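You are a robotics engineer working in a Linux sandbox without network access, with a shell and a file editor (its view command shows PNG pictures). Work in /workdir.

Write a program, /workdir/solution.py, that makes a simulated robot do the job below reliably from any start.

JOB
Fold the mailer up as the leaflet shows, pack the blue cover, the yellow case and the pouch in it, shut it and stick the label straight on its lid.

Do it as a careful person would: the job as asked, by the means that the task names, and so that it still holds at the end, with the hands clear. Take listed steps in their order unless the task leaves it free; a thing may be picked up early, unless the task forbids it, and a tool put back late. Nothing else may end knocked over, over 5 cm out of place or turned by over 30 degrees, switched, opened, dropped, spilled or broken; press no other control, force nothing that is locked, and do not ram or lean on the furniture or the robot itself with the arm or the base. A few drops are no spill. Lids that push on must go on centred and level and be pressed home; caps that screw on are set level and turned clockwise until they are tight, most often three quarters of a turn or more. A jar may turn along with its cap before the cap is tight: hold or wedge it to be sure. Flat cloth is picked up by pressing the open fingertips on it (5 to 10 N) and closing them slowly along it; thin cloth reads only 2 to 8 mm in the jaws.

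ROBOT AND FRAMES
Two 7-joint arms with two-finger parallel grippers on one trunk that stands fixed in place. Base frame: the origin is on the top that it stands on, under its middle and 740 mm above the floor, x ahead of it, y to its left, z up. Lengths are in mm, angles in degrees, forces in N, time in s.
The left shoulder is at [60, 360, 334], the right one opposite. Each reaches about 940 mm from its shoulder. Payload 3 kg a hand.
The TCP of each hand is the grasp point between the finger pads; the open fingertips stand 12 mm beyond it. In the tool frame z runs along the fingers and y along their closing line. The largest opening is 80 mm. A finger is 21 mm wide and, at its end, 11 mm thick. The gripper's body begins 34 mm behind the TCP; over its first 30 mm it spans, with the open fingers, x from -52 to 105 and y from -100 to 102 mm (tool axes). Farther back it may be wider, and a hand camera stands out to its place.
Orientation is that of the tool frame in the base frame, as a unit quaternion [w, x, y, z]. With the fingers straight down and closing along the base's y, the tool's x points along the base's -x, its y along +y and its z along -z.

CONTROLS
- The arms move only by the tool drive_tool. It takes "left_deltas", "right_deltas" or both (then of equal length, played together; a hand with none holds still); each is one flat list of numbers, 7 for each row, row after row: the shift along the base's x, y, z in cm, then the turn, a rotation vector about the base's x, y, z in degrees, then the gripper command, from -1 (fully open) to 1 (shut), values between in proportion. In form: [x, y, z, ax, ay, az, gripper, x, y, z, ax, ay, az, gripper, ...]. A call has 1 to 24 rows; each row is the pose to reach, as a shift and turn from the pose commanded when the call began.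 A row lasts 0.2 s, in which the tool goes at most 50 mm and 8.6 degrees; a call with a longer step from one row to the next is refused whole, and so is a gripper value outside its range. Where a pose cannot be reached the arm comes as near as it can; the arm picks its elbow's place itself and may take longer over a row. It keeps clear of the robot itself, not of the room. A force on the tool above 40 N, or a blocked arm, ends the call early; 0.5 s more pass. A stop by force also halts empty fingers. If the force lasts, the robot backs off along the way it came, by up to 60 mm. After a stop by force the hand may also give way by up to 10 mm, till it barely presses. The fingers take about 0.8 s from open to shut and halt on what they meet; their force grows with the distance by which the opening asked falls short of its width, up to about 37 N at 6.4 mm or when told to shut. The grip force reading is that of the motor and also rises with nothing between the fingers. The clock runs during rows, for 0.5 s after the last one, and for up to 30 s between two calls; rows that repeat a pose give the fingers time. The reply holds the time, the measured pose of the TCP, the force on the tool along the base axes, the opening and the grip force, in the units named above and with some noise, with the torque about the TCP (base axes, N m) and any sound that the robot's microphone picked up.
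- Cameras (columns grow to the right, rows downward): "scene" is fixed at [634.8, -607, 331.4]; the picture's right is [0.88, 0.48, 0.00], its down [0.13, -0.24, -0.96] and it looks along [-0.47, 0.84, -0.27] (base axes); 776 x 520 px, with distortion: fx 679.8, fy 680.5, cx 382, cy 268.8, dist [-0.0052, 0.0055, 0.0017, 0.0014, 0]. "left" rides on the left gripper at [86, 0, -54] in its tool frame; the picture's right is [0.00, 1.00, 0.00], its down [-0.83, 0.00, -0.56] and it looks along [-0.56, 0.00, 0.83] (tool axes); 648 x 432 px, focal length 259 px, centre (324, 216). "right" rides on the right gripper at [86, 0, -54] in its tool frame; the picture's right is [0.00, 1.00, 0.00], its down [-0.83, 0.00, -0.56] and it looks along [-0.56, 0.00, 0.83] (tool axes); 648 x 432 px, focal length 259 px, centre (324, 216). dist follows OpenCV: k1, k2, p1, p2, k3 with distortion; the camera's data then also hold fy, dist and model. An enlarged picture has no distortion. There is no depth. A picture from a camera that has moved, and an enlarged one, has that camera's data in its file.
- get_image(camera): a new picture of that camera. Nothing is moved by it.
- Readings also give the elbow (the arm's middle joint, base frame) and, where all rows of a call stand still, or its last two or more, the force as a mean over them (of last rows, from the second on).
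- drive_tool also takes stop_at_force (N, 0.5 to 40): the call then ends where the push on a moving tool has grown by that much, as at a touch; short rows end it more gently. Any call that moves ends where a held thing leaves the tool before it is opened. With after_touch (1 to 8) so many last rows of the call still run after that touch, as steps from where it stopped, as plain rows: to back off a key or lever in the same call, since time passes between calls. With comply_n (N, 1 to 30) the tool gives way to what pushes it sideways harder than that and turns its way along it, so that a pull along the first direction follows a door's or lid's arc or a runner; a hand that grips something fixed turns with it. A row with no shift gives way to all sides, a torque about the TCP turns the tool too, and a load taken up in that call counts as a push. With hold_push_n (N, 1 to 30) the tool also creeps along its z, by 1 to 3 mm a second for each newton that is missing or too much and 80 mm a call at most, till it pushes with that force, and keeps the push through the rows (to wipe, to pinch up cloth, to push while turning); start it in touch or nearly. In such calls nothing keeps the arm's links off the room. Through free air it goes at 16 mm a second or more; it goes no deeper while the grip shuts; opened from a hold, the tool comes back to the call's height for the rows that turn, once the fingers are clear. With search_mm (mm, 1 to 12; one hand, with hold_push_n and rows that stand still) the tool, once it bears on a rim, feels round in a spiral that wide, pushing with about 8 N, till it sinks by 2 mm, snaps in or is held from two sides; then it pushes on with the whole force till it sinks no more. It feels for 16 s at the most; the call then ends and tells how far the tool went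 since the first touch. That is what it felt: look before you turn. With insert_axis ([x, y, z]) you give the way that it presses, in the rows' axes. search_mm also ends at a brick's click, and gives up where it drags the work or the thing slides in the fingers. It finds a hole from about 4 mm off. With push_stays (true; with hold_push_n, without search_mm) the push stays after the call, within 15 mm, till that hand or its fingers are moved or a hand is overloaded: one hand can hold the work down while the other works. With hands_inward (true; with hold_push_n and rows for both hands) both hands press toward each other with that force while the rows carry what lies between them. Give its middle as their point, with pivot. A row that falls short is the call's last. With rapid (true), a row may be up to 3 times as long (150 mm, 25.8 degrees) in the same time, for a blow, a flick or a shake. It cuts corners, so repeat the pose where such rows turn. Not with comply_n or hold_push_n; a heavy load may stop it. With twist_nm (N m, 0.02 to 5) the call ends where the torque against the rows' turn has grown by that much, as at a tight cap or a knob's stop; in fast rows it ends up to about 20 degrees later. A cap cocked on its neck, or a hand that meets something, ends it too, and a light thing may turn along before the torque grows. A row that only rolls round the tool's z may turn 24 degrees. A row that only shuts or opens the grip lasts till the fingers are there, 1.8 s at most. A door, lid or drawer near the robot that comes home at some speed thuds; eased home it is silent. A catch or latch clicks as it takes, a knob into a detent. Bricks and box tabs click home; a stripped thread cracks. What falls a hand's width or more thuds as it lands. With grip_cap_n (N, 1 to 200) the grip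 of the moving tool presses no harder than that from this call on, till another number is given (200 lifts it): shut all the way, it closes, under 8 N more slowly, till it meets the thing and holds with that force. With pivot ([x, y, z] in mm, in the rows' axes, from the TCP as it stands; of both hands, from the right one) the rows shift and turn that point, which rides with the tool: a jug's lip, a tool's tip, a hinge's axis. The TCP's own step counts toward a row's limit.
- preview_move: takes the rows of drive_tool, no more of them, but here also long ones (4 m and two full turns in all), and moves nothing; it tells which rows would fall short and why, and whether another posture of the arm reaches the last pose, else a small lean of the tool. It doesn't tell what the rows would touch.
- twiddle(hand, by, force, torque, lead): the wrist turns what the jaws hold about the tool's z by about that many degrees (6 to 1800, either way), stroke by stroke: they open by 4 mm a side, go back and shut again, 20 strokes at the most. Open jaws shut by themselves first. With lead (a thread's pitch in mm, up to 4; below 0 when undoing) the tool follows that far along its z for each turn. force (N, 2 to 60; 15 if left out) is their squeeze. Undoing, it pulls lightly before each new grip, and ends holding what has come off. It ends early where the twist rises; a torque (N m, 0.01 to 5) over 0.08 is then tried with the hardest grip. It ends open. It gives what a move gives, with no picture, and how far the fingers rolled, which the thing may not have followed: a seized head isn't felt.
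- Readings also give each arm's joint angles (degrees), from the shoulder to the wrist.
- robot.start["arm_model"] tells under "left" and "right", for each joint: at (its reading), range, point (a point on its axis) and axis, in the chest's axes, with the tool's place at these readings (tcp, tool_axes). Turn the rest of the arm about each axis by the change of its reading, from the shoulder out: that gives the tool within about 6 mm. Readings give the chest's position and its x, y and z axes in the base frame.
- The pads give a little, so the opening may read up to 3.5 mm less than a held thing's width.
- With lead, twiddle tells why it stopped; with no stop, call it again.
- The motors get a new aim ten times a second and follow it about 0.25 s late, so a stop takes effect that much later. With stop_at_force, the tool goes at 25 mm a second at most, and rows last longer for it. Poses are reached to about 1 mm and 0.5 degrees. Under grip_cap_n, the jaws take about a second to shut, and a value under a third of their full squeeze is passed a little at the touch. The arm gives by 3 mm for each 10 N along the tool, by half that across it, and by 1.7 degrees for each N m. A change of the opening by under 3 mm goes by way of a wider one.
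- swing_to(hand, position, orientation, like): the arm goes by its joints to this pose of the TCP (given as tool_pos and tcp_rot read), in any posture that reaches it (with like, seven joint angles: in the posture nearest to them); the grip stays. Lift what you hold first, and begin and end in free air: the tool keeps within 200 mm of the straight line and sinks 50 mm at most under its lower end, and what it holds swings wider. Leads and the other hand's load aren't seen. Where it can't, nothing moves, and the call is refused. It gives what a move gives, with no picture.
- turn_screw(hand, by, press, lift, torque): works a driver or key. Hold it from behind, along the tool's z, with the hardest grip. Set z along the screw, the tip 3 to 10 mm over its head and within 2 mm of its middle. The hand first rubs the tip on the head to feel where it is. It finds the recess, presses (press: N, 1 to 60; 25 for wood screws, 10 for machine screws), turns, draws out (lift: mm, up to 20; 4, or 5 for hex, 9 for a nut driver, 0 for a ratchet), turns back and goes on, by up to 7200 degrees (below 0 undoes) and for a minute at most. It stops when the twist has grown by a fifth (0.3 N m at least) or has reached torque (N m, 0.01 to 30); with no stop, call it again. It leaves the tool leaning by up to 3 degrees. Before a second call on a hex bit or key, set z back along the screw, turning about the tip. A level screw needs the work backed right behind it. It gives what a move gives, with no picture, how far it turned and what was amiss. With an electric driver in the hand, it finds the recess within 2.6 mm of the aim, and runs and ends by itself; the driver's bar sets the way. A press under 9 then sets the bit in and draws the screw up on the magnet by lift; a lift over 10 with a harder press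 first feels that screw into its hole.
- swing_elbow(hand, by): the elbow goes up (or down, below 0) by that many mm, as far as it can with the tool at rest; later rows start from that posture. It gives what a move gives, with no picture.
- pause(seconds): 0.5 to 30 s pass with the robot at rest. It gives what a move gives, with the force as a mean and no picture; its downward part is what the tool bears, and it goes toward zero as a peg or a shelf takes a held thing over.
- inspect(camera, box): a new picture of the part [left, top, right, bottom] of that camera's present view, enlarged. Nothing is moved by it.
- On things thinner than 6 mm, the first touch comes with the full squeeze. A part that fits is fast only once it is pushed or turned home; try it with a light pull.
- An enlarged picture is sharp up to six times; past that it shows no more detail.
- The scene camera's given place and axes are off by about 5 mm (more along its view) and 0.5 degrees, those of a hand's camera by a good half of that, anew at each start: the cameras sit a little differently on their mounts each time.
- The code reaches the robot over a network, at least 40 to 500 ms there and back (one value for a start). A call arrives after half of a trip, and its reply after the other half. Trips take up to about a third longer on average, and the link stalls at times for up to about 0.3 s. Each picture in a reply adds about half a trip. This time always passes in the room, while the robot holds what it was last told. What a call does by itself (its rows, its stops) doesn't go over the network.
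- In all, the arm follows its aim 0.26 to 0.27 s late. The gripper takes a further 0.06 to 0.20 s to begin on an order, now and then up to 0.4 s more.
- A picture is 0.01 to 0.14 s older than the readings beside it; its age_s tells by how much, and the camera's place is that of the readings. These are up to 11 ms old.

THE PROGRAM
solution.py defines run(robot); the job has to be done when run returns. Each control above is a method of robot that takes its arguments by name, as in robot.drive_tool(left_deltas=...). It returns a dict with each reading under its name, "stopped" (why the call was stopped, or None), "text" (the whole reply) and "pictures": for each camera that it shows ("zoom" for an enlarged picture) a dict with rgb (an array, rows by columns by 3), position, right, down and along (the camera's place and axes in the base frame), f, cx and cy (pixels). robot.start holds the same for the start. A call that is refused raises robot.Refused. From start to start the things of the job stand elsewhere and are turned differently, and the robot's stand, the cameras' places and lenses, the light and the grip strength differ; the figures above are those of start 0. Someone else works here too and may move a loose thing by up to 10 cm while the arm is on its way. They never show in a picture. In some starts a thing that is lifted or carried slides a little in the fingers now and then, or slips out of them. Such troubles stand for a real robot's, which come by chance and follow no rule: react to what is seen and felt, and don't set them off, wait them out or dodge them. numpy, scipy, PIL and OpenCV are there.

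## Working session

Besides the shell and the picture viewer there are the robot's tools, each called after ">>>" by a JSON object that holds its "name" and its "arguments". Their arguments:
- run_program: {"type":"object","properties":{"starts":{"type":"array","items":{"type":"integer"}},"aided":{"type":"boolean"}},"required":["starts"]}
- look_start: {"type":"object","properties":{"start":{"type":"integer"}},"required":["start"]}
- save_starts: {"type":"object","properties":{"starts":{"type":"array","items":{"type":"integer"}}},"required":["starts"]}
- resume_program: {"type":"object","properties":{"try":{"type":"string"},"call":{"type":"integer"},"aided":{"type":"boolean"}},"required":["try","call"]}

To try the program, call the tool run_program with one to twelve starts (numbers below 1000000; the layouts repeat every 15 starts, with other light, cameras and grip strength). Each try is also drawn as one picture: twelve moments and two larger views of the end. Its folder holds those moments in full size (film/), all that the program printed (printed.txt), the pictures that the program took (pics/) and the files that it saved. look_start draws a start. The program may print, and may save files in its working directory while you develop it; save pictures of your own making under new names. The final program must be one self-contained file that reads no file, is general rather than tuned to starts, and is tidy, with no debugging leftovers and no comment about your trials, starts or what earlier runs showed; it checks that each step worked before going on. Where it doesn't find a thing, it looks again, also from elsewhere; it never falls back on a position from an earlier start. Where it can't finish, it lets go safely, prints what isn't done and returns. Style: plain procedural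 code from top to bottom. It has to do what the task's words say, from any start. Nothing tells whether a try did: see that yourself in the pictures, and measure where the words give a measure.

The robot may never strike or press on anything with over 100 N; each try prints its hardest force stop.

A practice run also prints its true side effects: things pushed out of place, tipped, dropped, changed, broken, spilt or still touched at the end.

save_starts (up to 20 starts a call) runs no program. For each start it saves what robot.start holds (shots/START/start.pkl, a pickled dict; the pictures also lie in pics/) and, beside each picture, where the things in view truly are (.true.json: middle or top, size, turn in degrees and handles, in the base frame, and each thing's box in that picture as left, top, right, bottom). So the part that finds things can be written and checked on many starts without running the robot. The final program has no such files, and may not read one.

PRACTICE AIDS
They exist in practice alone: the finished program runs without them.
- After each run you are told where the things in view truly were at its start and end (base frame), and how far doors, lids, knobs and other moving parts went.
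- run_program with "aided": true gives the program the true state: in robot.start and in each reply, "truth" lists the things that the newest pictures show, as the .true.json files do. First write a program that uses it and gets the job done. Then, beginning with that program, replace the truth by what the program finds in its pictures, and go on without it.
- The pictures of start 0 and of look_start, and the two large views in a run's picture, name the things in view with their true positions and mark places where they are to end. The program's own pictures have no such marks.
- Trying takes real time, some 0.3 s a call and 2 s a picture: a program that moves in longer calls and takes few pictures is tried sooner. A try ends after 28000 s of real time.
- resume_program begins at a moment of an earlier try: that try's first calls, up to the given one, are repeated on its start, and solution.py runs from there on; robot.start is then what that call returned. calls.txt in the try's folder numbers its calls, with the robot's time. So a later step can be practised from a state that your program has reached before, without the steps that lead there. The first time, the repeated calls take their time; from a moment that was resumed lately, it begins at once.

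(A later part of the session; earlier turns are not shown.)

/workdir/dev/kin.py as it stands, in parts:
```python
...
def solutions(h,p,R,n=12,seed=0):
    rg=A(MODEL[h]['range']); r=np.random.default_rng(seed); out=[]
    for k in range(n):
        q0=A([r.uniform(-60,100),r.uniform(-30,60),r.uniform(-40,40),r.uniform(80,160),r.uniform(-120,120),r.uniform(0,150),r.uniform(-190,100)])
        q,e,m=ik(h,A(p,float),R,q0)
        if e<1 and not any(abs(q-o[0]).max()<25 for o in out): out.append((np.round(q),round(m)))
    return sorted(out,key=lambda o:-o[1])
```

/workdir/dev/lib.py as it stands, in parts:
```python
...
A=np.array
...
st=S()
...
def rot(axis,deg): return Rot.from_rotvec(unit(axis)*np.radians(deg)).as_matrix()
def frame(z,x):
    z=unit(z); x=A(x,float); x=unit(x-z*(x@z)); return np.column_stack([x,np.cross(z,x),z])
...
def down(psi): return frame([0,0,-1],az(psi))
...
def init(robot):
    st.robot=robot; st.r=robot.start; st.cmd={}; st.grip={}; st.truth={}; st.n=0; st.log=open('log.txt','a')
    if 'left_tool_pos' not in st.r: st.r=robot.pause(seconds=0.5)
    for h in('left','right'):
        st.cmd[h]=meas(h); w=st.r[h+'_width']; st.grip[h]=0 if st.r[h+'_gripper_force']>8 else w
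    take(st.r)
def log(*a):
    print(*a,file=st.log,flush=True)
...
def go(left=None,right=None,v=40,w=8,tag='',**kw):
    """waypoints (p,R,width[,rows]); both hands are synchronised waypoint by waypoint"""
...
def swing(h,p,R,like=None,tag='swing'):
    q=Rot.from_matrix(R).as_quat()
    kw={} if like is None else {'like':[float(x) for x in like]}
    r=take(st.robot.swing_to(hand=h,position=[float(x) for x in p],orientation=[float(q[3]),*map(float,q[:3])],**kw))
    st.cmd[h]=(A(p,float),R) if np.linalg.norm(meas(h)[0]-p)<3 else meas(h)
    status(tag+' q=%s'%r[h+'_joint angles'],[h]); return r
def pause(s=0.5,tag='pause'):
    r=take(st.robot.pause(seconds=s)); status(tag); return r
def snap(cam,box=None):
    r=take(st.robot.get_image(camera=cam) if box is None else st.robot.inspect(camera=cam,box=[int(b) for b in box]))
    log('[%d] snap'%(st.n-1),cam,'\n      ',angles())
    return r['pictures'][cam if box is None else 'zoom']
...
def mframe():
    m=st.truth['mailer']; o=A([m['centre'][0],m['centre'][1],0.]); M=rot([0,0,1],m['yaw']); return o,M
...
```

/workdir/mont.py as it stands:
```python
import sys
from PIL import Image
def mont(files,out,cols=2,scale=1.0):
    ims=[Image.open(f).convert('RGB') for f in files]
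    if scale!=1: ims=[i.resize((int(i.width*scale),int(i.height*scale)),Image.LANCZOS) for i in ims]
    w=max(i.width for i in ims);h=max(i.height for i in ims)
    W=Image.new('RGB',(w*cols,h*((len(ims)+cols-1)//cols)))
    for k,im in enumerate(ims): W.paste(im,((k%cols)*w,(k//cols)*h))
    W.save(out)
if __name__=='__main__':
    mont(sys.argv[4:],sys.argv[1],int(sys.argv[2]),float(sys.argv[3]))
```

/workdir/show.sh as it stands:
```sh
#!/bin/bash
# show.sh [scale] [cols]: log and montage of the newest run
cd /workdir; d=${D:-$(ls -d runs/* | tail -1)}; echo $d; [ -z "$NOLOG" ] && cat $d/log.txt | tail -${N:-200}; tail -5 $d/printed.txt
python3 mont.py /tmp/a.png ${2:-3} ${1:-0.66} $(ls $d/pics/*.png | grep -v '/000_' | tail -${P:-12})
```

>>> {"name": "resume_program", "arguments": {"try": "005_start11", "call": 6, "aided": true}}

```text
start 11: the program ran to its end; ended at 47 s after 28 calls; force stops 0; side effects: order box front is still touched; picture: runs/006_start11/film.png
truly, at the start (base frame, mm): mailer middle [254.0, 264.0, 2.0], turned 91.0 degrees; blue cover middle [135.0, -120.0, 14.0], turned 88.0 degrees; mailer inside top [250.0, 263.0, 3.0], turned 91.0 degrees; yellow case middle [212.0, -122.0, 14.0], turned 88.0 degrees; pouch middle [285.0, -124.0, 14.0], turned 88.0 degrees; label middle [233.0, 601.0, 75.0], turned 101.0 degrees; mailer right front ear middle [341.0, 397.0, 2.0], turned to -0.0 degrees (shut 90.0, open 0.0); mailer right inner wall middle [250.0, 473.0, 2.0], turned to 0.0 degrees (shut 90.0, open 0.0); mailer right wall top middle [251.0, 438.0, 2.0], turned to 0.0 degrees (shut 90.0, open 0.0); mailer right outer wall middle [251.0, 403.0, 2.0], turned to -0.0 degrees (shut 90.0, open 0.0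); mailer front wall middle [345.0, 265.0, 2.0], turned to -0.0 degrees (shut 90.0, open 0.0); label feeder middle [196.0, 594.0, 38.0], turned 101.0 degrees; mailer left front ear middle [346.0, 134.0, 2.0], turned to -0.0 degrees (shut 90.0, open 0.0); mailer right back ear middle [162.0, 393.0, 2.0], turned to 0.0 degrees (shut 90.0, open 0.0)
truly, at the end (base frame, mm): mailer middle [253.0, 264.0, 2.0], turned 91.0 degrees; blue cover middle [135.0, -120.0, 14.0], turned 88.0 degrees; mailer inside top [249.0, 264.0, 3.0], turned 91.0 degrees; yellow case middle [212.0, -122.0, 14.0], turned 88.0 degrees; pouch middle [285.0, -124.0, 14.0], turned 88.0 degrees; label middle [233.0, 601.0, 75.0], turned 101.0 degrees; mailer left front ear middle [327.0, 134.0, 29.0], turned to 0.8 degrees (shut 90.0, open 0.0); mailer front wall middle [325.0, 265.0, 30.0], turned to 64.6 degrees (shut 90.0, open 0.0); mailer left outer wall middle [255.0, 124.0, 2.0], turned to 0.4 degrees (shut 90.0, open 0.0); mailer left wall top middle [256.0, 89.0, 2.0], turned to 0.0 degrees (shut 90.0, open 0.0); mailer left inner wall middle [256.0, 55.0, 2.0], turned to 0.0 degrees (shut 90.0, open 0.0); mailer left back ear middle [166.0, 131.0, 2.0], turned to 1.0 degrees (shut 90.0, open 0.0); mailer back wall middle [162.0, 262.0, 2.0], turned to -0.0 degrees (shut 90.0, open 0.0); mailer right front ear middle [322.0, 396.0, 29.0], turned to 0.0 degrees (shut 90.0, open 0.0); mailer right outer wall middle [250.0, 404.0, 2.0], turned to 0.0 degrees (shut 90.0, open 0.0); mailer right wall top middle [250.0, 439.0, 2.0], turned to -0.0 degrees (shut 90.0, open 0.0)
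truly, parts that move: mailer right front ear turns from 90 (shut) to 0 (open) degrees: -0 at the start, -0 to -0 on the way, 0 at the end; mailer right inner wall turns from 90 (shut) to 0 (open) degrees: 0 at the start, 0 to 0 on the way, 0 at the end; mailer right wall top turns from 90 (shut) to 0 (open) degrees: 0 at the start, 0 to 0 on the way, -0 at the end; mailer right outer wall turns from 90 (shut) to 0 (open) degrees: -0 at the start, -0.1 to -0 on the way, 0 at the end; mailer front wall turns from 90 (shut) to 0 (open) degrees: -0 at the start, -25.8 to 119 on the way, 64.6 at the end; mailer left front ear turns from 90 (shut) to 0 (open) degrees: -0 at the start, -0 to 0.8 on the way, 0.8 at the end; mailer right back ear turns from 90 (shut) to 0 (open) degrees: 0 at the start, 0 to 0 on the way, -0 at the end; mailer left outer wall turns from 90 (shut) to 0 (open) degrees: -0 at the start, -0 to 0.8 on the way, 0.4 at the end
```

```bash
cd /workdir; ./show.sh | grep -v "pause |" | cut -c1-150 | uniq
```

```text
runs/006_start11
[1 t12]  | R [370.2, 195.7, 42.6] F[-0.8, 0.3, -0.7] w2.4  
       M[256, 263, 38] y91 t3 bw=-0 fw=-3 lbe=0 lfe=0 liw=-0 low=0 lwt=-0 rfe=0 row=-0 rwt=-0
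[-0.05, -0.11, -0.02]
[3] snap scene 
       M[256, 263, 38] y91 t3 bw=-0 fw=-3 lbe=0 lfe=0 liw=-0 low=0 lwt=-0 rfe=0 row=-0 rwt=-0
[4 t16]  | R [369.6, 195.3, 120.0] F[-1.9, 0.8, -4.8] w2.9  
       M[262, 262, 87] y91 t28 bw=3 fw=-25 lbe=0 lfe=0 liw=-0 low=-0 lwt=-0 rfe=0 row=-0 rwt=-0
       M[262, 263, 88] y91 t28 bw=3 fw=-26 lbe=0 lfe=0 liw=-0 low=-0 lwt=-0 rfe=0 row=-0 rwt=-0
[-0.69, -0.55, 0.09]
[6] snap scene 
       M[262, 263, 88] y91 t28 bw=3 fw=-26 lbe=0 lfe=0 liw=-0 low=-0 lwt=-0 rbe=-0 rfe=0 row=-0
[7 t19]  | R [369.1, 197.2, 1.1] F[-0.2, -2.5, 6.4] w2.6  
       M[255, 265, 3] y91 t1 bw=0 fw=-2 lbe=1 lfe=1 liw=0 llw=1 low=1 lwt=0 rbe=-0 rfe=0 row=-0
[8 t21] a60 | R [342.2, 195.7, 50.6] F[0.1, 0.5, 1.4] w2.6  
       M[253, 265, 3] y91 t1 bw=1 fw=57 lbe=1 lfe=1 liw=0 llw=1 low=1 lwt=0 rbe=-0 rfe=0 row=-0
[-0.11, 0.29, -0.04]
[10 t25] a90 | R [314.7, 195.0, 57.5] F[-0.1, 0.6, 1.7] w2.6  
       M[253, 265, 3] y91 t1 bw=1 fw=88 lbe=1 lfe=1 liw=0 llw=1 low=1 lwt=0 l=0 rfe=0 row=-0
       M[253, 265, 3] y91 t1 bw=0 fw=88 lbe=1 lfe=1 liw=0 llw=1 low=1 lwt=0 l=0 rfe=0 row=-0
[-0.15, 0.18, -0.02]
[12 t28] a110 | R [295.2, 194.4, 53.7] F[-0.7, 0.6, 1.6] w2.6  
       M[252, 264, 2] y91 t0 bw=0 fw=109 lbe=1 lfe=1 liw=0 llw=1 low=0 lwt=0 l=0 rfe=0 row=0
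       M[253, 264, 2] y91 t0 bw=0 fw=109 lbe=1 lfe=1 liw=0 llw=1 low=0 lwt=0 l=0 rfe=0 row=0
[-0.14, 0.18, -0.01]
   resync right [ 4.  -0.3  3.7]
[14 t30] a125 | R [286.8, 194.3, 50.2] F[1.2, 0.2, 1.3] w2.6 right hand out of reach, approached as far as the arm can:row 3 (row 3: the arm would mee
       M[253, 264, 2] y91 t0 bw=0 fw=119 lbe=1 lfe=1 liw=0 llw=1 low=0 lwt=0 l=0 rfe=0 row=0
[-0.1, 0.14, 0.01]
[16] snap scene 
       M[253, 264, 2] y91 t0 bw=0 fw=119 lbe=1 lfe=1 liw=0 llw=1 low=0 lwt=0 l=0 rfe=0 row=0
[17 t33] a115 | R [291.3, 194.9, 51.4] F[0.9, 0.5, 3.8] w2.6  
       M[255, 264, 1] y91 t0 bw=0 fw=115 lbe=1 lfe=1 liw=0 llw=1 low=0 lwt=0 l=0 rfe=0 row=0
       M[254, 264, 2] y91 t0 bw=-0 fw=115 lbe=1 lfe=1 liw=0 llw=1 low=0 lwt=0 l=0 rfe=0 row=0
[-0.24, -0.03, -0.07]
[19 t35] a105 | R [299.5, 194.1, 55.0] F[1.1, 1.2, 2.6] w2.9  
       M[254, 263, 2] y91 t0 bw=-0 fw=105 lbe=1 lfe=1 liw=0 llw=1 low=0 lwt=0 l=0 rfe=0 row=0
[-0.16, 0.02, -0.02]
[21 t38] a95 | R [308.5, 193.1, 56.9] F[0.0, 1.0, 7.5] w2.9  
       M[253, 262, 2] y91 t0 bw=-0 fw=95 lbe=1 lfe=1 liw=0 llw=1 low=0 lwt=0 l=0 rfe=0 row=0
[-0.34, 0.02, -0.05]
[23 t41] a85 | R [319.3, 195.3, 56.9] F[-0.1, 0.7, 5.8] w2.5  
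       M[253, 264, 2] y91 t0 bw=-0 fw=84 lbe=1 lfe=1 liw=0 llw=1 low=0 lwt=0 rfe=0 row=0 rwt=-0
       M[254, 264, 2] y91 t0 bw=-0 fw=84 lbe=1 lfe=1 liw=0 llw=1 low=0 lwt=0 rfe=0 row=0 rwt=-0
[-0.25, 0.12, -0.03]
[25 t43] a75 | R [328.3, 194.4, 55.0] F[0.4, -0.2, 2.8] w2.4  
       M[254, 263, 2] y91 t0 bw=-0 fw=75 lbe=1 lfe=1 liw=0 llw=1 low=0 lwt=0 rfe=0 row=0 rwt=-0
[-0.17, 0.08, 0.03]
[27 t46] a65 | R [336.6, 195.5, 51.5] F[0.3, 1.4, 2.2] w2.8  
       M[252, 264, 2] y91 t0 bw=-0 fw=64 lbe=1 lfe=1 liw=0 llw=1 low=0 lwt=0 rfe=0 row=0 rwt=-0
       M[253, 264, 2] y91 t0 bw=-0 fw=65 lbe=1 lfe=1 liw=0 llw=1 low=0 lwt=0 rfe=0 row=0 rwt=-0
[0.27, 0.11, -0.14]
```

View /tmp/a.png

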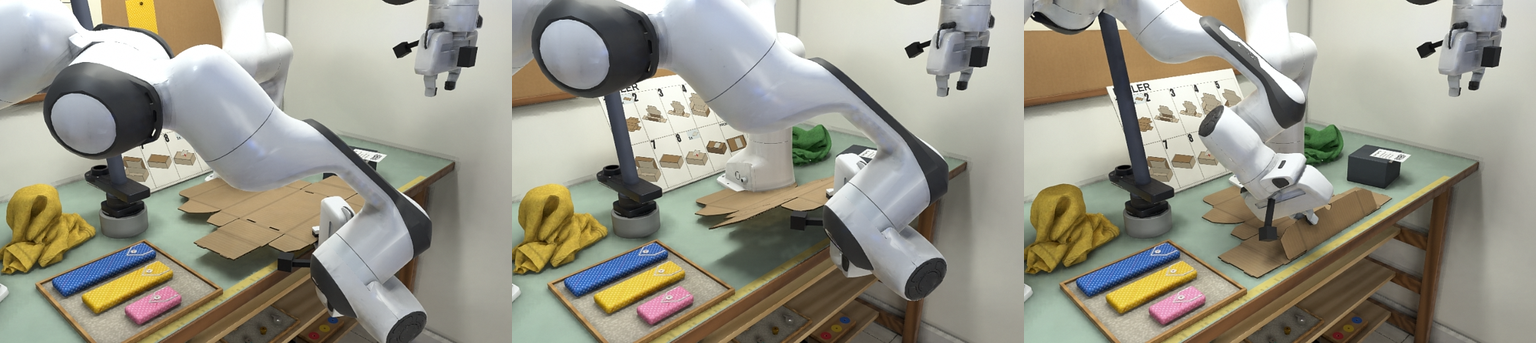

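```bash
cd /workdir
cat > solution.py <<'E'
import sys; sys.path.insert(0,'/workdir/dev')
from lib import *
def run(robot):
    init(robot)
    p1,R1=st.cmd['right']
    go(right=[(None,None,10,2),(p1-30*R1[:,2],None,10)]); pause(1); pause(5); pause(30);pause(30)
    snap('scene')
E
sed -n 19,23p runs/006_start11/calls.txt
```

```text
19 29.0 s pause
20 30.2 s drive_tool
21 31.8 s pause
22 31.8 s get_image
23 32.8 s drive_tool
```

>>> {"name": "resume_program", "arguments": {"try": "006_start11", "call": 21, "aided": true}}

```text
start 11: the program ran to its end; ended at 102 s after 6 calls; force stops 0; side effects: order box front is still touched; picture: runs/007_start11/film.png
truly, at the start (base frame, mm): mailer middle [254.0, 264.0, 2.0], turned 91.0 degrees; blue cover middle [135.0, -120.0, 14.0], turned 88.0 degrees; mailer inside top [250.0, 263.0, 3.0], turned 91.0 degrees; yellow case middle [212.0, -122.0, 14.0], turned 88.0 degrees; pouch middle [285.0, -124.0, 14.0], turned 88.0 degrees; label middle [233.0, 601.0, 75.0], turned 101.0 degrees; mailer right front ear middle [341.0, 397.0, 2.0], turned to -0.0 degrees (shut 90.0, open 0.0); mailer right inner wall middle [250.0, 473.0, 2.0], turned to 0.0 degrees (shut 90.0, open 0.0); mailer right wall top middle [251.0, 438.0, 2.0], turned to 0.0 degrees (shut 90.0, open 0.0); mailer right outer wall middle [251.0, 403.0, 2.0], turned to -0.0 degrees (shut 90.0, open 0.0); mailer front wall middle [345.0, 265.0, 2.0], turned to -0.0 degrees (shut 90.0, open 0.0); label feeder middle [196.0, 594.0, 38.0], turned 101.0 degrees; mailer left front ear middle [346.0, 134.0, 2.0], turned to -0.0 degrees (shut 90.0, open 0.0); mailer right back ear middle [162.0, 393.0, 2.0], turned to 0.0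 degrees (shut 90.0, open 0.0)
truly, at the end (base frame, mm): mailer middle [231.0, 249.0, 16.0], turned 88.0 degrees; blue cover middle [135.0, -120.0, 14.0], turned 88.0 degrees; mailer inside top [227.0, 249.0, 17.0], turned 88.0 degrees; yellow case middle [212.0, -122.0, 14.0], turned 88.0 degrees; pouch middle [285.0, -124.0, 14.0], turned 88.0 degrees; label middle [233.0, 601.0, 75.0], turned 101.0 degrees; mailer left front ear middle [276.0, 116.0, 52.0], turned to 1.0 degrees (shut 90.0, open 0.0); mailer front wall middle [282.0, 247.0, 54.0], turned to 97.6 degrees (shut 90.0, open 0.0); mailer left outer wall middle [225.0, 109.0, 16.0], turned to 0.0 degrees (shut 90.0, open 0.0); mailer left wall top middle [224.0, 74.0, 16.0], turned to 0.1 degrees (shut 90.0, open 0.0); mailer left inner wall middle [222.0, 40.0, 16.0], turned to 0.0 degrees (shut 90.0, open 0.0); mailer left back ear middle [137.0, 122.0, 7.0], turned to 0.9 degrees (shut 90.0, open 0.0); mailer back wall middle [141.0, 253.0, 7.0], turned to 3.1 degrees (shut 90.0, open 0.0); mailer right front ear middle [288.0, 378.0, 52.0], turned to 0.0 degrees (shut 90.0, open 0.0); mailer right outer wall middle [237.0, 389.0, 16.0], turned to -0.0 degrees (shut 90.0, open 0.0); mailer left lid wing middle [47.0, 136.0, 3.0], turned to 1.0 degrees (shut 90.0, open 0.0)
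truly, parts that move: mailer right front ear turns from 90 (shut) to 0 (open) degrees: -0 at the start, -0 to -0 on the way, 0 at the end; mailer right inner wall turns from 90 (shut) to 0 (open) degrees: 0 at the start, 0 to 0 on the way, 0 at the end; mailer right wall top turns from 90 (shut) to 0 (open) degrees: 0 at the start, 0 to 0 on the way, 0 at the end; mailer right outer wall turns from 90 (shut) to 0 (open) degrees: -0 at the start, -0.1 to -0 on the way, -0 at the end; mailer front wall turns from 90 (shut) to 0 (open) degrees: -0 at the start, -25.9 to 118.9 on the way, 97.6 at the end; mailer left front ear turns from 90 (shut) to 0 (open) degrees: -0 at the start, -0 to 1.2 on the way, 1 at the end; mailer right back ear turns from 90 (shut) to 0 (open) degrees: 0 at the start, 0 to 0 on the way, 0 at the end; mailer left outer wall turns from 90 (shut) to 0 (open) degrees: 0 at the start, 0 to 0.9 on the way, 0 at the end
```

```bash
cd /workdir; ./show.sh | cut -c1-150 | uniq
```

```text
runs/007_start11
[1 t34]  | R [273.1, 177.6, 72.5] F[-0.7, 0.4, -0.2] w9.7  
       M[231, 249, 16] y87 t7 bw=3 fw=98 lbe=1 lfe=1 liw=0 llw=1 low=0 lwt=0 l=3 rfe=0 row=0
[2 t35] pause | L [449.7, 481.1, 300.9] F[-0.1, -0.1, -0.0] w79.8 | R [273.2, 177.7, 72.4] F[-0.0, 0.0, -0.3] w9.7  
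       M[231, 249, 16] y88 t7 bw=3 fw=98 lbe=1 lfe=1 liw=0 llw=1 low=0 lwt=0 l=3 rfe=0 row=0
[3 t41] pause | L [449.7, 481.1, 300.9] F[-0.0, 0.0, -0.2] w79.8 | R [273.3, 177.7, 72.4] F[-0.2, 0.1, -0.3] w9.8  
       M[231, 249, 16] y88 t7 bw=3 fw=98 lbe=1 lfe=1 liw=0 llw=1 low=0 lwt=0 l=3 rfe=0 row=0
[4 t71] pause | L [449.7, 481.1, 300.9] F[0.0, -0.0, 0.0] w79.8 | R [273.3, 177.7, 72.4] F[0.1, 0.1, -0.2] w9.8  
       M[231, 249, 16] y88 t7 bw=3 fw=98 lbe=1 lfe=1 liw=0 llw=1 low=0 lwt=0 l=3 rfe=0 row=0
[5 t102] pause | L [449.7, 481.1, 300.9] F[0.0, 0.0, -0.0] w79.8 | R [273.3, 177.7, 72.4] F[-0.0, 0.1, -0.1] w9.8  
       M[231, 249, 16] y88 t7 bw=3 fw=98 lbe=1 lfe=1 liw=0 llw=1 low=0 lwt=0 l=3 rfe=0 row=-0
[6] snap scene 
       M[231, 249, 16] y88 t7 bw=3 fw=98 lbe=1 lfe=1 liw=0 llw=1 low=0 lwt=0 l=3 rfe=0 row=-0
```

```bash
cd /workdir; cat > solution.py <<'E'
import sys; sys.path.insert(0,'/workdir/dev')
from lib import *
def run(robot):
    init(robot)
    p1,R1=st.cmd['right']
    go(right=[(None,None,80,4),(p1+A([0,0,70]),None,80)]); pause(1); pause(5); pause(15)
    snap('scene')
E
```

```text
(no output)
```

>>> {"name": "resume_program", "arguments": {"try": "006_start11", "call": 21, "aided": true}}

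```text
start 11: the program ran to its end; ended at 57 s after 5 calls; force stops 0; side effects: none; picture: runs/008_start11/film.png
truly, at the start (base frame, mm): mailer middle [254.0, 264.0, 2.0], turned 91.0 degrees; blue cover middle [135.0, -120.0, 14.0], turned 88.0 degrees; mailer inside top [250.0, 263.0, 3.0], turned 91.0 degrees; yellow case middle [212.0, -122.0, 14.0], turned 88.0 degrees; pouch middle [285.0, -124.0, 14.0], turned 88.0 degrees; label middle [233.0, 601.0, 75.0], turned 101.0 degrees; mailer right front ear middle [341.0, 397.0, 2.0], turned to -0.0 degrees (shut 90.0, open 0.0); mailer right inner wall middle [250.0, 473.0, 2.0], turned to 0.0 degrees (shut 90.0, open 0.0); mailer right wall top middle [251.0, 438.0, 2.0], turned to 0.0 degrees (shut 90.0, open 0.0); mailer right outer wall middle [251.0, 403.0, 2.0], turned to -0.0 degrees (shut 90.0, open 0.0); mailer front wall middle [345.0, 265.0, 2.0], turned to -0.0 degrees (shut 90.0, open 0.0); label feeder middle [196.0, 594.0, 38.0], turned 101.0 degrees; mailer left front ear middle [346.0, 134.0, 2.0], turned to -0.0 degrees (shut 90.0, open 0.0); mailer right back ear middle [162.0, 393.0, 2.0], turned to 0.0 degrees (shut 90.0, open 0.0)
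truly, at the end (base frame, mm): mailer middle [230.0, 265.0, 2.0], turned 87.0 degrees; blue cover middle [135.0, -120.0, 14.0], turned 88.0 degrees; mailer inside top [226.0, 266.0, 3.0], turned 87.0 degrees; yellow case middle [212.0, -122.0, 14.0], turned 88.0 degrees; pouch middle [285.0, -124.0, 14.0], turned 88.0 degrees; label middle [233.0, 601.0, 75.0], turned 101.0 degrees; mailer left front ear middle [295.0, 131.0, 29.0], turned to 1.1 degrees (shut 90.0, open 0.0); mailer front wall middle [302.0, 262.0, 30.0], turned to 64.9 degrees (shut 90.0, open 0.0); mailer left outer wall middle [223.0, 126.0, 2.0], turned to -0.0 degrees (shut 90.0, open 0.0); mailer left wall top middle [222.0, 91.0, 2.0], turned to 0.1 degrees (shut 90.0, open 0.0); mailer left inner wall middle [220.0, 56.0, 2.0], turned to 0.0 degrees (shut 90.0, open 0.0); mailer left back ear middle [134.0, 138.0, 2.0], turned to 1.0 degrees (shut 90.0, open 0.0); mailer back wall middle [139.0, 270.0, 2.0], turned to 0.0 degrees (shut 90.0, open 0.0); mailer right front ear middle [307.0, 393.0, 29.0], turned to 0.0 degrees (shut 90.0, open 0.0); mailer right outer wall middle [236.0, 405.0, 2.0], turned to -0.0 degrees (shut 90.0, open 0.0); mailer left lid wing middle [44.0, 153.0, 2.0], turned to 1.0 degrees (shut 90.0, open 0.0)
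truly, parts that move: mailer right front ear turns from 90 (shut) to 0 (open) degrees: -0 at the start, -0 to -0 on the way, 0 at the end; mailer right inner wall turns from 90 (shut) to 0 (open) degrees: 0 at the start, 0 to 0 on the way, 0 at the end; mailer right wall top turns from 90 (shut) to 0 (open) degrees: 0 at the start, 0 to 0 on the way, 0 at the end; mailer right outer wall turns from 90 (shut) to 0 (open) degrees: -0 at the start, -0 to -0 on the way, -0 at the end; mailer front wall turns from 90 (shut) to 0 (open) degrees: -0 at the start, -0 to 118.9 on the way, 64.9 at the end; mailer left front ear turns from 90 (shut) to 0 (open) degrees: -0 at the start, -0 to 1.1 on the way, 1.1 at the end; mailer right back ear turns from 90 (shut) to 0 (open) degrees: 0 at the start, 0 to 0 on the way, 0 at the end; mailer left outer wall turns from 90 (shut) to 0 (open) degrees: 0.5 at the start, -0 to 0.5 on the way, -0 at the end
```

```bash
cd /workdir; ./show.sh | cut -c1-150 | uniq
```

```text
runs/008_start11
[1 t34]  | R [286.2, 193.8, 120.0] F[-0.9, 0.2, -0.3] w79.7  
       M[230, 265, 2] y87 t0 bw=0 fw=65 lbe=1 lfe=1 liw=0 llw=1 low=-0 lwt=0 rfe=0 row=-0
[2 t36] pause | L [449.7, 481.0, 300.9] F[-0.1, -0.1, -0.0] w79.8 | R [286.3, 194.5, 119.9] F[0.0, -0.1, 0.0] w79.7  
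       M[230, 265, 2] y87 t0 bw=0 fw=65 lbe=1 lfe=1 liw=0 llw=1 low=-0 lwt=0 rfe=0 row=-0
[3 t42] pause | L [449.7, 481.0, 300.9] F[0.1, -0.1, 0.1] w79.8 | R [286.3, 194.6, 119.9] F[0.2, 0.0, 0.0] w79.7  
       M[230, 265, 2] y87 t0 bw=0 fw=65 lbe=1 lfe=1 liw=0 llw=1 low=-0 lwt=0 rfe=0 row=-0
[4 t57] pause | L [449.7, 481.0, 300.9] F[-0.0, 0.1, -0.0] w79.8 | R [286.3, 194.6, 119.9] F[0.0, -0.0, -0.0] w79.7  
       M[230, 265, 2] y87 t0 bw=0 fw=65 lbe=1 lfe=1 liw=0 llw=1 low=-0 lwt=0 rfe=0 row=-0
[5] snap scene 
       M[230, 265, 2] y87 t0 bw=0 fw=65 lbe=1 lfe=1 liw=0 llw=1 low=-0 lwt=0 rfe=0 row=-0
```

```bash
cd /workdir
cat > solution.py <<'E'
import sys; sys.path.insert(0,'/workdir/dev')
from lib import *
def run(robot):
    init(robot)
    o,M=mframe(); X,Y,Z=M.T
    y0=st.truth['mailer']['yaw']
    R=frame(-Z,-Y); p=o+30*Y+15*Z
    go(left=[([450,560,330],None,0)])
    swing('right',p+100*Z,R,like=[60,40,6,97,-7,40,-150])
    go(right=[(p+8*Z,R,80)])
    go(right=[(p-5*Z,R,80)],v=4,stop_at_force=4); pause()
    p1=st.cmd['right'][0]
    go(right=[(p1+A([40,0,0]),R,80)],v=5,hold_push_n=6,tag='drag')
    p1=st.cmd['right'][0]
    go(right=[(p1+A([20,0,0]),R,80)],v=5,hold_push_n=12,tag='drag')
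    for k in range(3):
        p1=st.cmd['right'][0]; R=rot(Z,-30)@R
        go(right=[(p1+A([3,-20,0]),R,80)],v=10,w=5,hold_push_n=6,tag='turn')
    p1=st.cmd['right'][0]
    go(right=[(p1+150*Z,R,80)])
    snap('scene'); snap('right')
E
```

```text
(no output)
```

>>> {"name": "run_program", "arguments": {"starts": [1], "aided": true}}

```text
start 1: the program crashed; ended at 2 s after 2 calls; force stops 0; side effects: none; picture: runs/009_start1/film.png
truly, at the start (base frame, mm): mailer middle [221.0, 233.0, 2.0], turned 92.0 degrees; blue cover middle [115.0, -141.0, 14.0], turned 93.0 degrees; mailer inside top [217.0, 232.0, 3.0], turned 92.0 degrees; yellow case middle [191.0, -138.0, 14.0], turned 93.0 degrees; pouch middle [264.0, -134.0, 14.0], turned 93.0 degrees; label middle [236.0, 634.0, 75.0], turned 101.0 degrees; label feeder middle [198.0, 627.0, 38.0], turned 101.0 degrees; mailer right front ear middle [304.0, 367.0, 2.0], turned to -0.0 degrees (shut 90.0, open 0.0); mailer right inner wall middle [212.0, 442.0, 2.0], turned to 0.0 degrees (shut 90.0, open 0.0); mailer right wall top middle [213.0, 407.0, 2.0], turned to 0.0 degrees (shut 90.0, open 0.0); mailer right outer wall middle [215.0, 372.0, 2.0], turned to -0.0 degrees (shut 90.0, open 0.0); mailer front wall middle [311.0, 236.0, 2.0], turned to 0.0 degrees (shut 90.0, open 0.0); mailer left front ear middle [315.0, 105.0, 2.0], turned to -0.0 degrees (shut 90.0, open 0.0); mailer right back ear middle [126.0, 360.0, 2.0], turned to 0.0 degrees (shut 90.0, open 0.0)
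truly, at the end (base frame, mm): mailer middle [221.0, 233.0, 2.0], turned 92.0 degrees; blue cover middle [115.0, -141.0, 14.0], turned 93.0 degrees; mailer inside top [217.0, 232.0, 3.0], turned 92.0 degrees; yellow case middle [191.0, -138.0, 14.0], turned 93.0 degrees; pouch middle [264.0, -134.0, 14.0], turned 93.0 degrees; label middle [236.0, 634.0, 75.0], turned 101.0 degrees; label feeder middle [198.0, 627.0, 38.0], turned 101.0 degrees; mailer right front ear middle [304.0, 367.0, 2.0], turned to -0.0 degrees (shut 90.0, open 0.0); mailer left front ear middle [315.0, 105.0, 2.0], turned to -0.0 degrees (shut 90.0, open 0.0); mailer right inner wall middle [212.0, 442.0, 2.0], turned to 0.0 degrees (shut 90.0, open 0.0); mailer right wall top middle [213.0, 407.0, 2.0], turned to 0.0 degrees (shut 90.0, open 0.0); mailer right outer wall middle [215.0, 372.0, 2.0], turned to -0.0 degrees (shut 90.0, open 0.0)
truly, parts that move: mailer right front ear turns from 90 (shut) to 0 (open) degrees: -0 at the start, -0 to -0 on the way, -0 at the end; mailer right inner wall turns from 90 (shut) to 0 (open) degrees: 0 at the start, 0 to 0 on the way, 0 at the end; mailer right wall top turns from 90 (shut) to 0 (open) degrees: 0 at the start, 0 to 0 on the way, 0 at the end; mailer right outer wall turns from 90 (shut) to 0 (open) degrees: -0 at the start, -0 to -0 on the way, -0 at the end; mailer front wall turns from 90 (shut) to 0 (open) degrees: 0 at the start, 0 to 0 on the way, 0 at the end; mailer left front ear turns from 90 (shut) to 0 (open) degrees: -0 at the start, -0 to -0 on the way, -0 at the end; mailer right back ear turns from 90 (shut) to 0 (open) degrees: 0 at the start, 0 to 0 on the way, 0 at the end
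Traceback (most recent call last):
  File "solution.py", line 9, in run
    swing('right',p+100*Z,R,like=[60,40,6,97,-7,40,-150])
    ~~~~~^^^^^^^^^^^^^^^^^^^^^^^^^^^^^^^^^^^^^^^^^^^^^^^^
  File "/workdir/dev/lib.py", line 88, in swing
    r=take(st.robot.swing_to(hand=h,position=[float(x) for x in p],orientation=[float(q[3]),*map(float,q[:3])],**kw))
           ~~~~~~~~~~~~~~~~~^^^^^^^^^^^^^^^^^^^^^^^^^^^^^^^^^^^^^^^^^^^^^^^^^^^^^^^^^^^^^^^^^^^^^^^^^^^^^^^^^^^^^^^^
Refused: it found no way there; nothing moved
```

```bash
cd /workdir; ./show.sh 1 2 | cut -c1-190 | uniq
```

```text
runs/009_start1
[1 t1]  | L [449.3, 559.7, 330.7] F[-0.4, 1.1, -0.2] w0.0  
       M[221, 233, 2] y92 t0 lfe=-0 rfe=-0 riw=0 row=-0 rwt=0
    return self._answer()
           ~~~~~~~~~~~~^^
Refused: it found no way there; nothing movedTraceback (most recent call last):
  File "/workdir/mont.py", line 11, in <module>
    mont(sys.argv[4:],sys.argv[1],int(sys.argv[2]),float(sys.argv[3]))
    ~~~~^^^^^^^^^^^^^^^^^^^^^^^^^^^^^^^^^^^^^^^^^^^^^^^^^^^^^^^^^^^^^^
  File "/workdir/mont.py", line 6, in mont
    w=max(i.width for i in ims);h=max(i.height for i in ims)
ValueError: max() iterable argument is empty
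```

View /tmp/a.png

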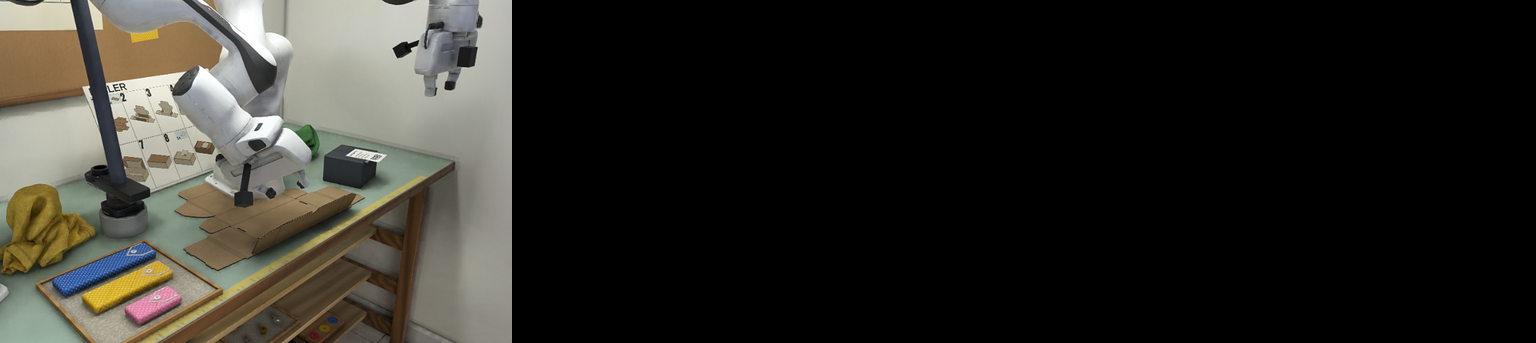

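```bash
cd /workdir; sed -i 's#^python3 mont.py#rm -f /tmp/a.png; python3 mont.py#' show.sh; cat > solution.py <<'E'
import sys; sys.path.insert(0,'/workdir/dev')
from lib import *
def run(robot):
    init(robot)
    o,M=mframe(); X,Y,Z=M.T
    y0=st.truth['mailer']['yaw']
    R=frame(-Z,-X); p=o+10*Y-20*X+15*Z
    go(left=[([450,560,330],None,0)])
    go(right=[(p+100*Z+A([100,-50,0]),R,80),(p+8*Z,R,80)])
    go(right=[(p-5*Z,R,80)],v=4,stop_at_force=4); pause()
    p1=st.cmd['right'][0]
    go(right=[(p1+A([40,0,0]),R,80)],v=5,hold_push_n=6,tag='drag')
    p1=st.cmd['right'][0]
    go(right=[(p1+A([20,0,0]),R,80)],v=5,hold_push_n=12,tag='drag')
    for k in range(3):
        p1=st.cmd['right'][0]; R=rot(Z,-30)@R
        go(right=[(p1+A([3,-16,0]),R,80)],v=10,w=5,hold_push_n=6,tag='turn')
    p1=st.cmd['right'][0]
    go(right=[(p1+200*Z,R,80)])
    snap('scene'); snap('right')
E
```

```text
(no output)
```

>>> {"name": "run_program", "arguments": {"starts": [1], "aided": true}}

```text
start 1: the program ran to its end; ended at 20 s after 12 calls; force stops 1, the hardest at 40 N; side effects: none; picture: runs/010_start1/film.png
truly, at the start (base frame, mm): mailer middle [221.0, 233.0, 2.0], turned 92.0 degrees; blue cover middle [115.0, -141.0, 14.0], turned 93.0 degrees; mailer inside top [217.0, 232.0, 3.0], turned 92.0 degrees; yellow case middle [191.0, -138.0, 14.0], turned 93.0 degrees; pouch middle [264.0, -134.0, 14.0], turned 93.0 degrees; label middle [236.0, 634.0, 75.0], turned 101.0 degrees; label feeder middle [198.0, 627.0, 38.0], turned 101.0 degrees; mailer right front ear middle [304.0, 367.0, 2.0], turned to -0.0 degrees (shut 90.0, open 0.0); mailer right inner wall middle [212.0, 442.0, 2.0], turned to 0.0 degrees (shut 90.0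, open 0.0); mailer right wall top middle [213.0, 407.0, 2.0], turned to 0.0 degrees (shut 90.0, open 0.0); mailer right outer wall middle [215.0, 372.0, 2.0], turned to -0.0 degrees (shut 90.0, open 0.0); mailer front wall middle [311.0, 236.0, 2.0], turned to 0.0 degrees (shut 90.0, open 0.0); mailer left front ear middle [315.0, 105.0, 2.0], turned to -0.0 degrees (shut 90.0, open 0.0); mailer right back ear middle [126.0, 360.0, 2.0], turned to 0.0 degrees (shut 90.0, open 0.0)
truly, at the end (base frame, mm): mailer middle [231.0, 223.0, 2.0], turned 87.0 degrees; blue cover middle [115.0, -141.0, 14.0], turned 93.0 degrees; mailer inside top [227.0, 223.0, 3.0], turned 87.0 degrees; yellow case middle [191.0, -138.0, 14.0], turned 93.0 degrees; pouch middle [264.0, -134.0, 14.0], turned 93.0 degrees; label middle [236.0, 634.0, 75.0], turned 101.0 degrees; mailer left outer wall middle [225.0, 83.0, 2.0], turned to 0.0 degrees (shut 90.0, open 0.0); mailer front wall middle [321.0, 219.0, 2.0], turned to 0.1 degrees (shut 90.0, open 0.0); mailer left front ear middle [314.0, 88.0, 2.0], turned to 0.1 degrees (shut 90.0, open 0.0); mailer left wall top middle [223.0, 49.0, 2.0], turned to -0.0 degrees (shut 90.0, open 0.0); mailer back wall middle [141.0, 227.0, 2.0], turned to 0.0 degrees (shut 90.0, open 0.0); mailer left back ear middle [136.0, 96.0, 2.0], turned to 0.1 degrees (shut 90.0, open 0.0); mailer left inner wall middle [222.0, 14.0, 2.0], turned to -0.0 degrees (shut 90.0, open 0.0); mailer right outer wall middle [238.0, 363.0, 2.0], turned to 0.0 degrees (shut 90.0, open 0.0); mailer right front ear middle [326.0, 350.0, 2.0], turned to 0.0 degrees (shut 90.0, open 0.0); mailer lid middle [52.0, 231.0, 2.0], turned to -0.0 degrees (shut 90.0, open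 0.0)
truly, parts that move: mailer right front ear turns from 90 (shut) to 0 (open) degrees: -0 at the start, -0 to -0 on the way, 0 at the end; mailer right inner wall turns from 90 (shut) to 0 (open) degrees: 0 at the start, 0 to 0 on the way, 0 at the end; mailer right wall top turns from 90 (shut) to 0 (open) degrees: 0 at the start, 0 to 0 on the way, 0 at the end; mailer right outer wall turns from 90 (shut) to 0 (open) degrees: -0 at the start, -0 to -0 on the way, 0 at the end; mailer front wall turns from 90 (shut) to 0 (open) degrees: 0 at the start, 0 to 0.1 on the way, 0.1 at the end; mailer left front ear turns from 90 (shut) to 0 (open) degrees: -0 at the start, -0 to 0.1 on the way, 0.1 at the end; mailer right back ear turns from 90 (shut) to 0 (open) degrees: 0 at the start, 0 to 0 on the way, 0 at the end; mailer back wall turns from 90 (shut) to 0 (open) degrees: -0 at the start, -0 to -0 on the way, 0 at the end
```

```bash
cd /workdir; ./show.sh 1 2 | cut -c1-190 | uniq
```

```text
runs/010_start1
[1 t1]  | L [449.1, 559.8, 330.3] F[-0.4, 1.1, -0.5] w0.0  
       M[221, 233, 2] y92 t0 lfe=-0 rfe=-0 riw=0 row=-0 rwt=0
[2 t5]  | R [211.6, 212.4, 23.3] F[-0.3, 0.9, -0.6] w80.1  
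       M[221, 233, 2] y92 t0 bw=-0 fw=0 lbe=0 lfe=-0 low=-0 lwt=0 l=-0 rbe=0 rfe=-0 row=-0
[3 t7]  | R [212.1, 213.6, 15.1] F[-0.5, -1.0, 0.4] w80.1 STOP:stopped in row 4 (right hand): the force on the tool changed by as much as was asked; the commanded pose now lies on the row's 
       M[221, 233, 2] y92 t0 bw=-0 fw=0 lbe=0 lfe=0 low=0 lwt=-0 l=0 rbe=0 rfe=0 row=0
[4 t8] pause | L [448.9, 559.6, 330.0] F[0.2, -0.1, 0.1] w0.0 | R [212.1, 213.5, 15.1] F[-0.1, 0.1, 0.3] w80.1  
       M[221, 233, 2] y92 t0 bw=-0 fw=0 lbe=0 lfe=0 low=0 lwt=-0 l=0 rbe=0 rfe=0 row=0
[5 t10] drag | R [216.9, 214.6, 15.2] F[0.2, -0.1, 0.6] w80.1 STOP:stopped in row 3 (right hand): the force on the tool passed its limit at 40 N (the readings are from after the stop); the c
       M[222, 233, 2] y92 t0 bw=-0 fw=0 lbe=0 lfe=0 low=0 lwt=-0 l=0 rbe=0 rfe=0 row=0
   resync right [-1.   1.7 -0.1]
[6 t11] drag | R [235.9, 216.3, 15.1] F[-3.5, -1.3, 11.4] w80.1 stops so far:1, the hardest at 40 N 
       M[228, 235, 2] y93 t0 bw=-0 fw=0 lbe=0 lfe=0 low=0 lwt=-0 l=0 rbe=0 rfe=0 row=0
   resync right [ 1.9 -0.8  0. ]
[7 t13] turn | R [240.8, 199.5, 15.1] F[1.2, 2.2, 5.3] w80.0 stops so far:1, the hardest at 40 N 
       M[229, 230, 2] y91 t0 bw=0 fw=0 lbe=0 lfe=0 liw=-0 low=0 lwt=-0 rbe=0 rfe=0 row=0
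   resync right [-0.4 -0.3 -0.1]
[8 t15] turn | R [243.4, 183.2, 15.0] F[0.1, 1.9, 5.6] w79.8 stops so far:1, the hardest at 40 N 
       M[229, 227, 2] y89 t0 bw=0 fw=0 lbe=0 lfe=0 liw=-0 low=0 lwt=-0 l=-0 rfe=0 row=-0
   resync right [ 0.6 -0.3  0.1]
[9 t17] turn | R [247.0, 166.9, 15.1] F[1.3, 0.0, 6.4] w79.9 stops so far:1, the hardest at 40 N 
       M[231, 223, 2] y87 t0 bw=0 fw=0 lbe=0 lfe=0 liw=-0 low=0 lwt=-0 l=-0 rfe=0 row=0
[10 t19]  | R [246.7, 166.9, 212.9] F[0.1, 0.5, 0.0] w80.0 stops so far:1, the hardest at 40 N 
       M[231, 223, 2] y87 t0 bw=0 fw=0 lbe=0 lfe=0 liw=-0 low=0 lwt=-0 l=-0 rfe=0 row=0
[11] snap scene 
       M[231, 223, 2] y87 t0 bw=0 fw=0 lbe=0 lfe=0 liw=-0 low=0 lwt=-0 l=-0 rfe=0 row=0
[12] snap right 
       M[231, 223, 2] y87 t0 bw=0 fw=0 lbe=0 lfe=0 liw=-0 low=0 lwt=-0 l=-0 rfe=0 row=0
```

View /tmp/a.png

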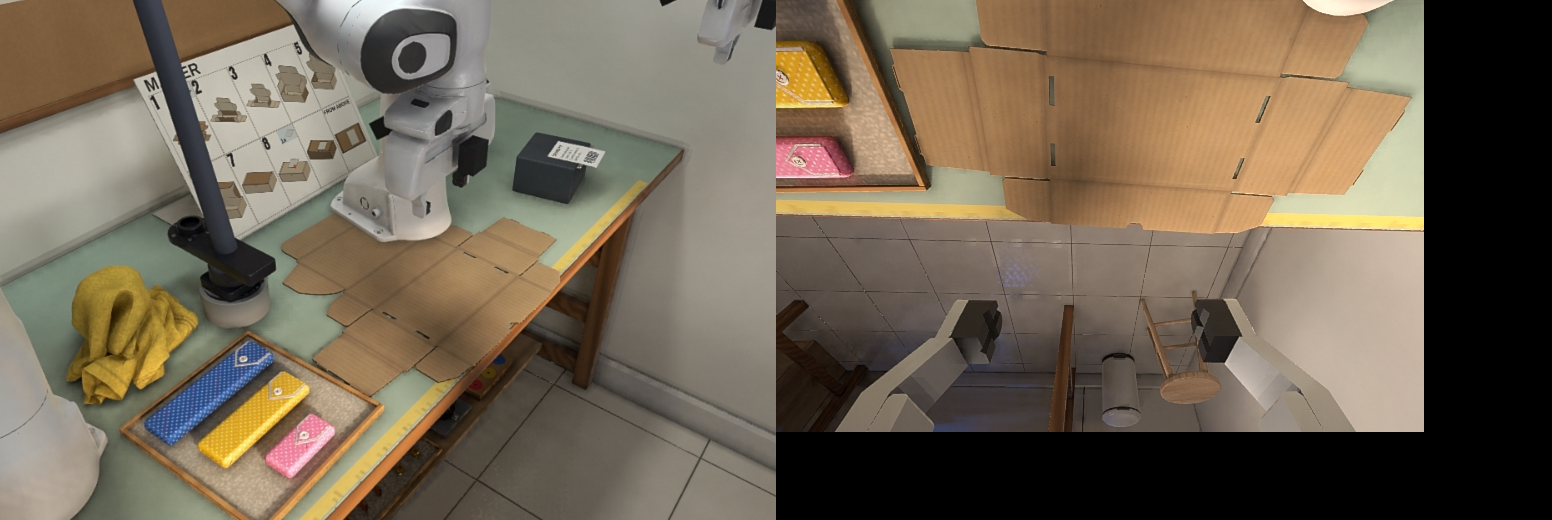

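```bash
cd /workdir; grep -o "STOP.*" runs/010_start1/log.txt; cat > solution.py <<'E'
import sys; sys.path.insert(0,'/workdir/dev')
from lib import *
def run(robot):
    init(robot)
    for name,R,g in (('ytilt',rot([1,0,0],25)@down(270),0),('ytilt open',rot([1,0,0],25)@down(270),60),('xtilt',rot([0,1,0],25)@down(270),0),('vert',down(270),0),('ytilt5',rot([1,0,0],5)@down(270),60)):
        o,M=mframe(); X,Y,Z=M.T
        p=o+20*Y-0*X+15*Z
        go(right=[(p+50*Z,R,g),(p+10*Z,R,g)])
        go(right=[(p-5*Z,R,g)],v=2,stop_at_force=3); 
        p1=st.cmd['right'][0]-2*Z
        go(right=[(p1,R,g,3)]); pause()
        go(right=[(p1+A([16,0,0]),R,g)],v=2,tag=name); pause(1)
        go(right=[(p1+A([16,0,40]),R,g)])
    p,R=st.cmd['right']
    go(right=[(A([450,100,200]),down(270),30)])
    snap('right',[224,240,424,373])
    snap('scene')
E
```

```text
STOP:stopped in row 4 (right hand): the force on the tool changed by as much as was asked; the commanded pose now lies on the row's line, as far along as the tool got stopped in row 4 (right hand):the force on the tool changed by as much as was asked; the commanded pose now lies on the row's line, as far along as the tool got 
STOP:stopped in row 3 (right hand): the force on the tool passed its limit at 40 N (the readings are from after the stop); the commanded pose is now the measured one stops so far:1, the hardest at 40 N stopped in row 3 (right hand):the force on the tool passed its limit at 40 N (the readings are from after the stop); the commanded pose is now the measured one 
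```

>>> {"name": "resume_program", "arguments": {"try": "010_start1", "call": 2, "aided": true}}

```text
start 1: the program ran to its end; ended at 65 s after 38 calls; force stops 0; side effects: none; picture: runs/011_start1/film.png
truly, at the start (base frame, mm): mailer middle [221.0, 233.0, 2.0], turned 92.0 degrees; blue cover middle [115.0, -141.0, 14.0], turned 93.0 degrees; mailer inside top [217.0, 232.0, 3.0], turned 92.0 degrees; yellow case middle [191.0, -138.0, 14.0], turned 93.0 degrees; pouch middle [264.0, -134.0, 14.0], turned 93.0 degrees; label middle [236.0, 634.0, 75.0], turned 101.0 degrees; label feeder middle [198.0, 627.0, 38.0], turned 101.0 degrees; mailer right front ear middle [304.0, 367.0, 2.0], turned to -0.0 degrees (shut 90.0, open 0.0); mailer right inner wall middle [212.0, 442.0, 2.0], turned to 0.0 degrees (shut 90.0, open 0.0); mailer right wall top middle [213.0, 407.0, 2.0], turned to 0.0 degrees (shut 90.0, open 0.0); mailer right outer wall middle [215.0, 372.0, 2.0], turned to -0.0 degrees (shut 90.0, open 0.0); mailer front wall middle [311.0, 236.0, 2.0], turned to 0.0 degrees (shut 90.0, open 0.0); mailer left front ear middle [315.0, 105.0, 2.0], turned to -0.0 degrees (shut 90.0, open 0.0); mailer right back ear middle [126.0, 360.0, 2.0], turned to 0.0 degrees (shut 90.0, open 0.0)
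truly, at the end (base frame, mm): mailer middle [262.0, 238.0, 2.0], turned 92.0 degrees; blue cover middle [115.0, -141.0, 14.0], turned 93.0 degrees; mailer inside top [258.0, 238.0, 3.0], turned 92.0 degrees; yellow case middle [191.0, -138.0, 14.0], turned 93.0 degrees; pouch middle [264.0, -134.0, 14.0], turned 93.0 degrees; mailer left front ear middle [357.0, 111.0, 2.0], turned to 0.0 degrees (shut 90.0, open 0.0); mailer front wall middle [352.0, 242.0, 2.0], turned to 0.0 degrees (shut 90.0, open 0.0); mailer left outer wall middle [268.0, 98.0, 2.0], turned to 0.0 degrees (shut 90.0, open 0.0); mailer left wall top middle [269.0, 64.0, 2.0], turned to -0.0 degrees (shut 90.0, open 0.0); mailer left inner wall middle [271.0, 29.0, 2.0], turned to -0.0 degrees (shut 90.0, open 0.0); mailer left back ear middle [178.0, 103.0, 2.0], turned to 0.0 degrees (shut 90.0, open 0.0); mailer right front ear middle [346.0, 373.0, 2.0], turned to 0.0 degrees (shut 90.0, open 0.0); mailer back wall middle [171.0, 235.0, 2.0], turned to 0.0 degrees (shut 90.0, open 0.0); label feeder middle [198.0, 627.0, 38.0], turned 101.0 degrees; mailer right outer wall middle [256.0, 378.0, 2.0], turned to 0.0 degrees (shut 90.0, open 0.0); mailer right inner wall middle [253.0, 447.0, 2.0], turned to -0.0 degrees (shut 90.0, open 0.0)
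truly, parts that move: mailer right front ear turns from 90 (shut) to 0 (open) degrees: -0 at the start, -0 to -0 on the way, 0 at the end; mailer right inner wall turns from 90 (shut) to 0 (open) degrees: 0 at the start, 0 to 0 on the way, -0 at the end; mailer right wall top turns from 90 (shut) to 0 (open) degrees: 0 at the start, 0 to 0 on the way, -0 at the end; mailer right outer wall turns from 90 (shut) to 0 (open) degrees: -0 at the start, -0 to -0 on the way, 0 at the end; mailer front wall turns from 90 (shut) to 0 (open) degrees: 0 at the start, 0 to 0 on the way, 0 at the end; mailer left front ear turns from 90 (shut) to 0 (open) degrees: -0 at the start, -0 to -0 on the way, 0 at the end; mailer right back ear turns from 90 (shut) to 0 (open) degrees: 0 at the start, 0 to 0 on the way, 0 at the end; mailer back wall turns from 90 (shut) to 0 (open) degrees: -0 at the start, -0 to -0 on the way, 0 at the end
```

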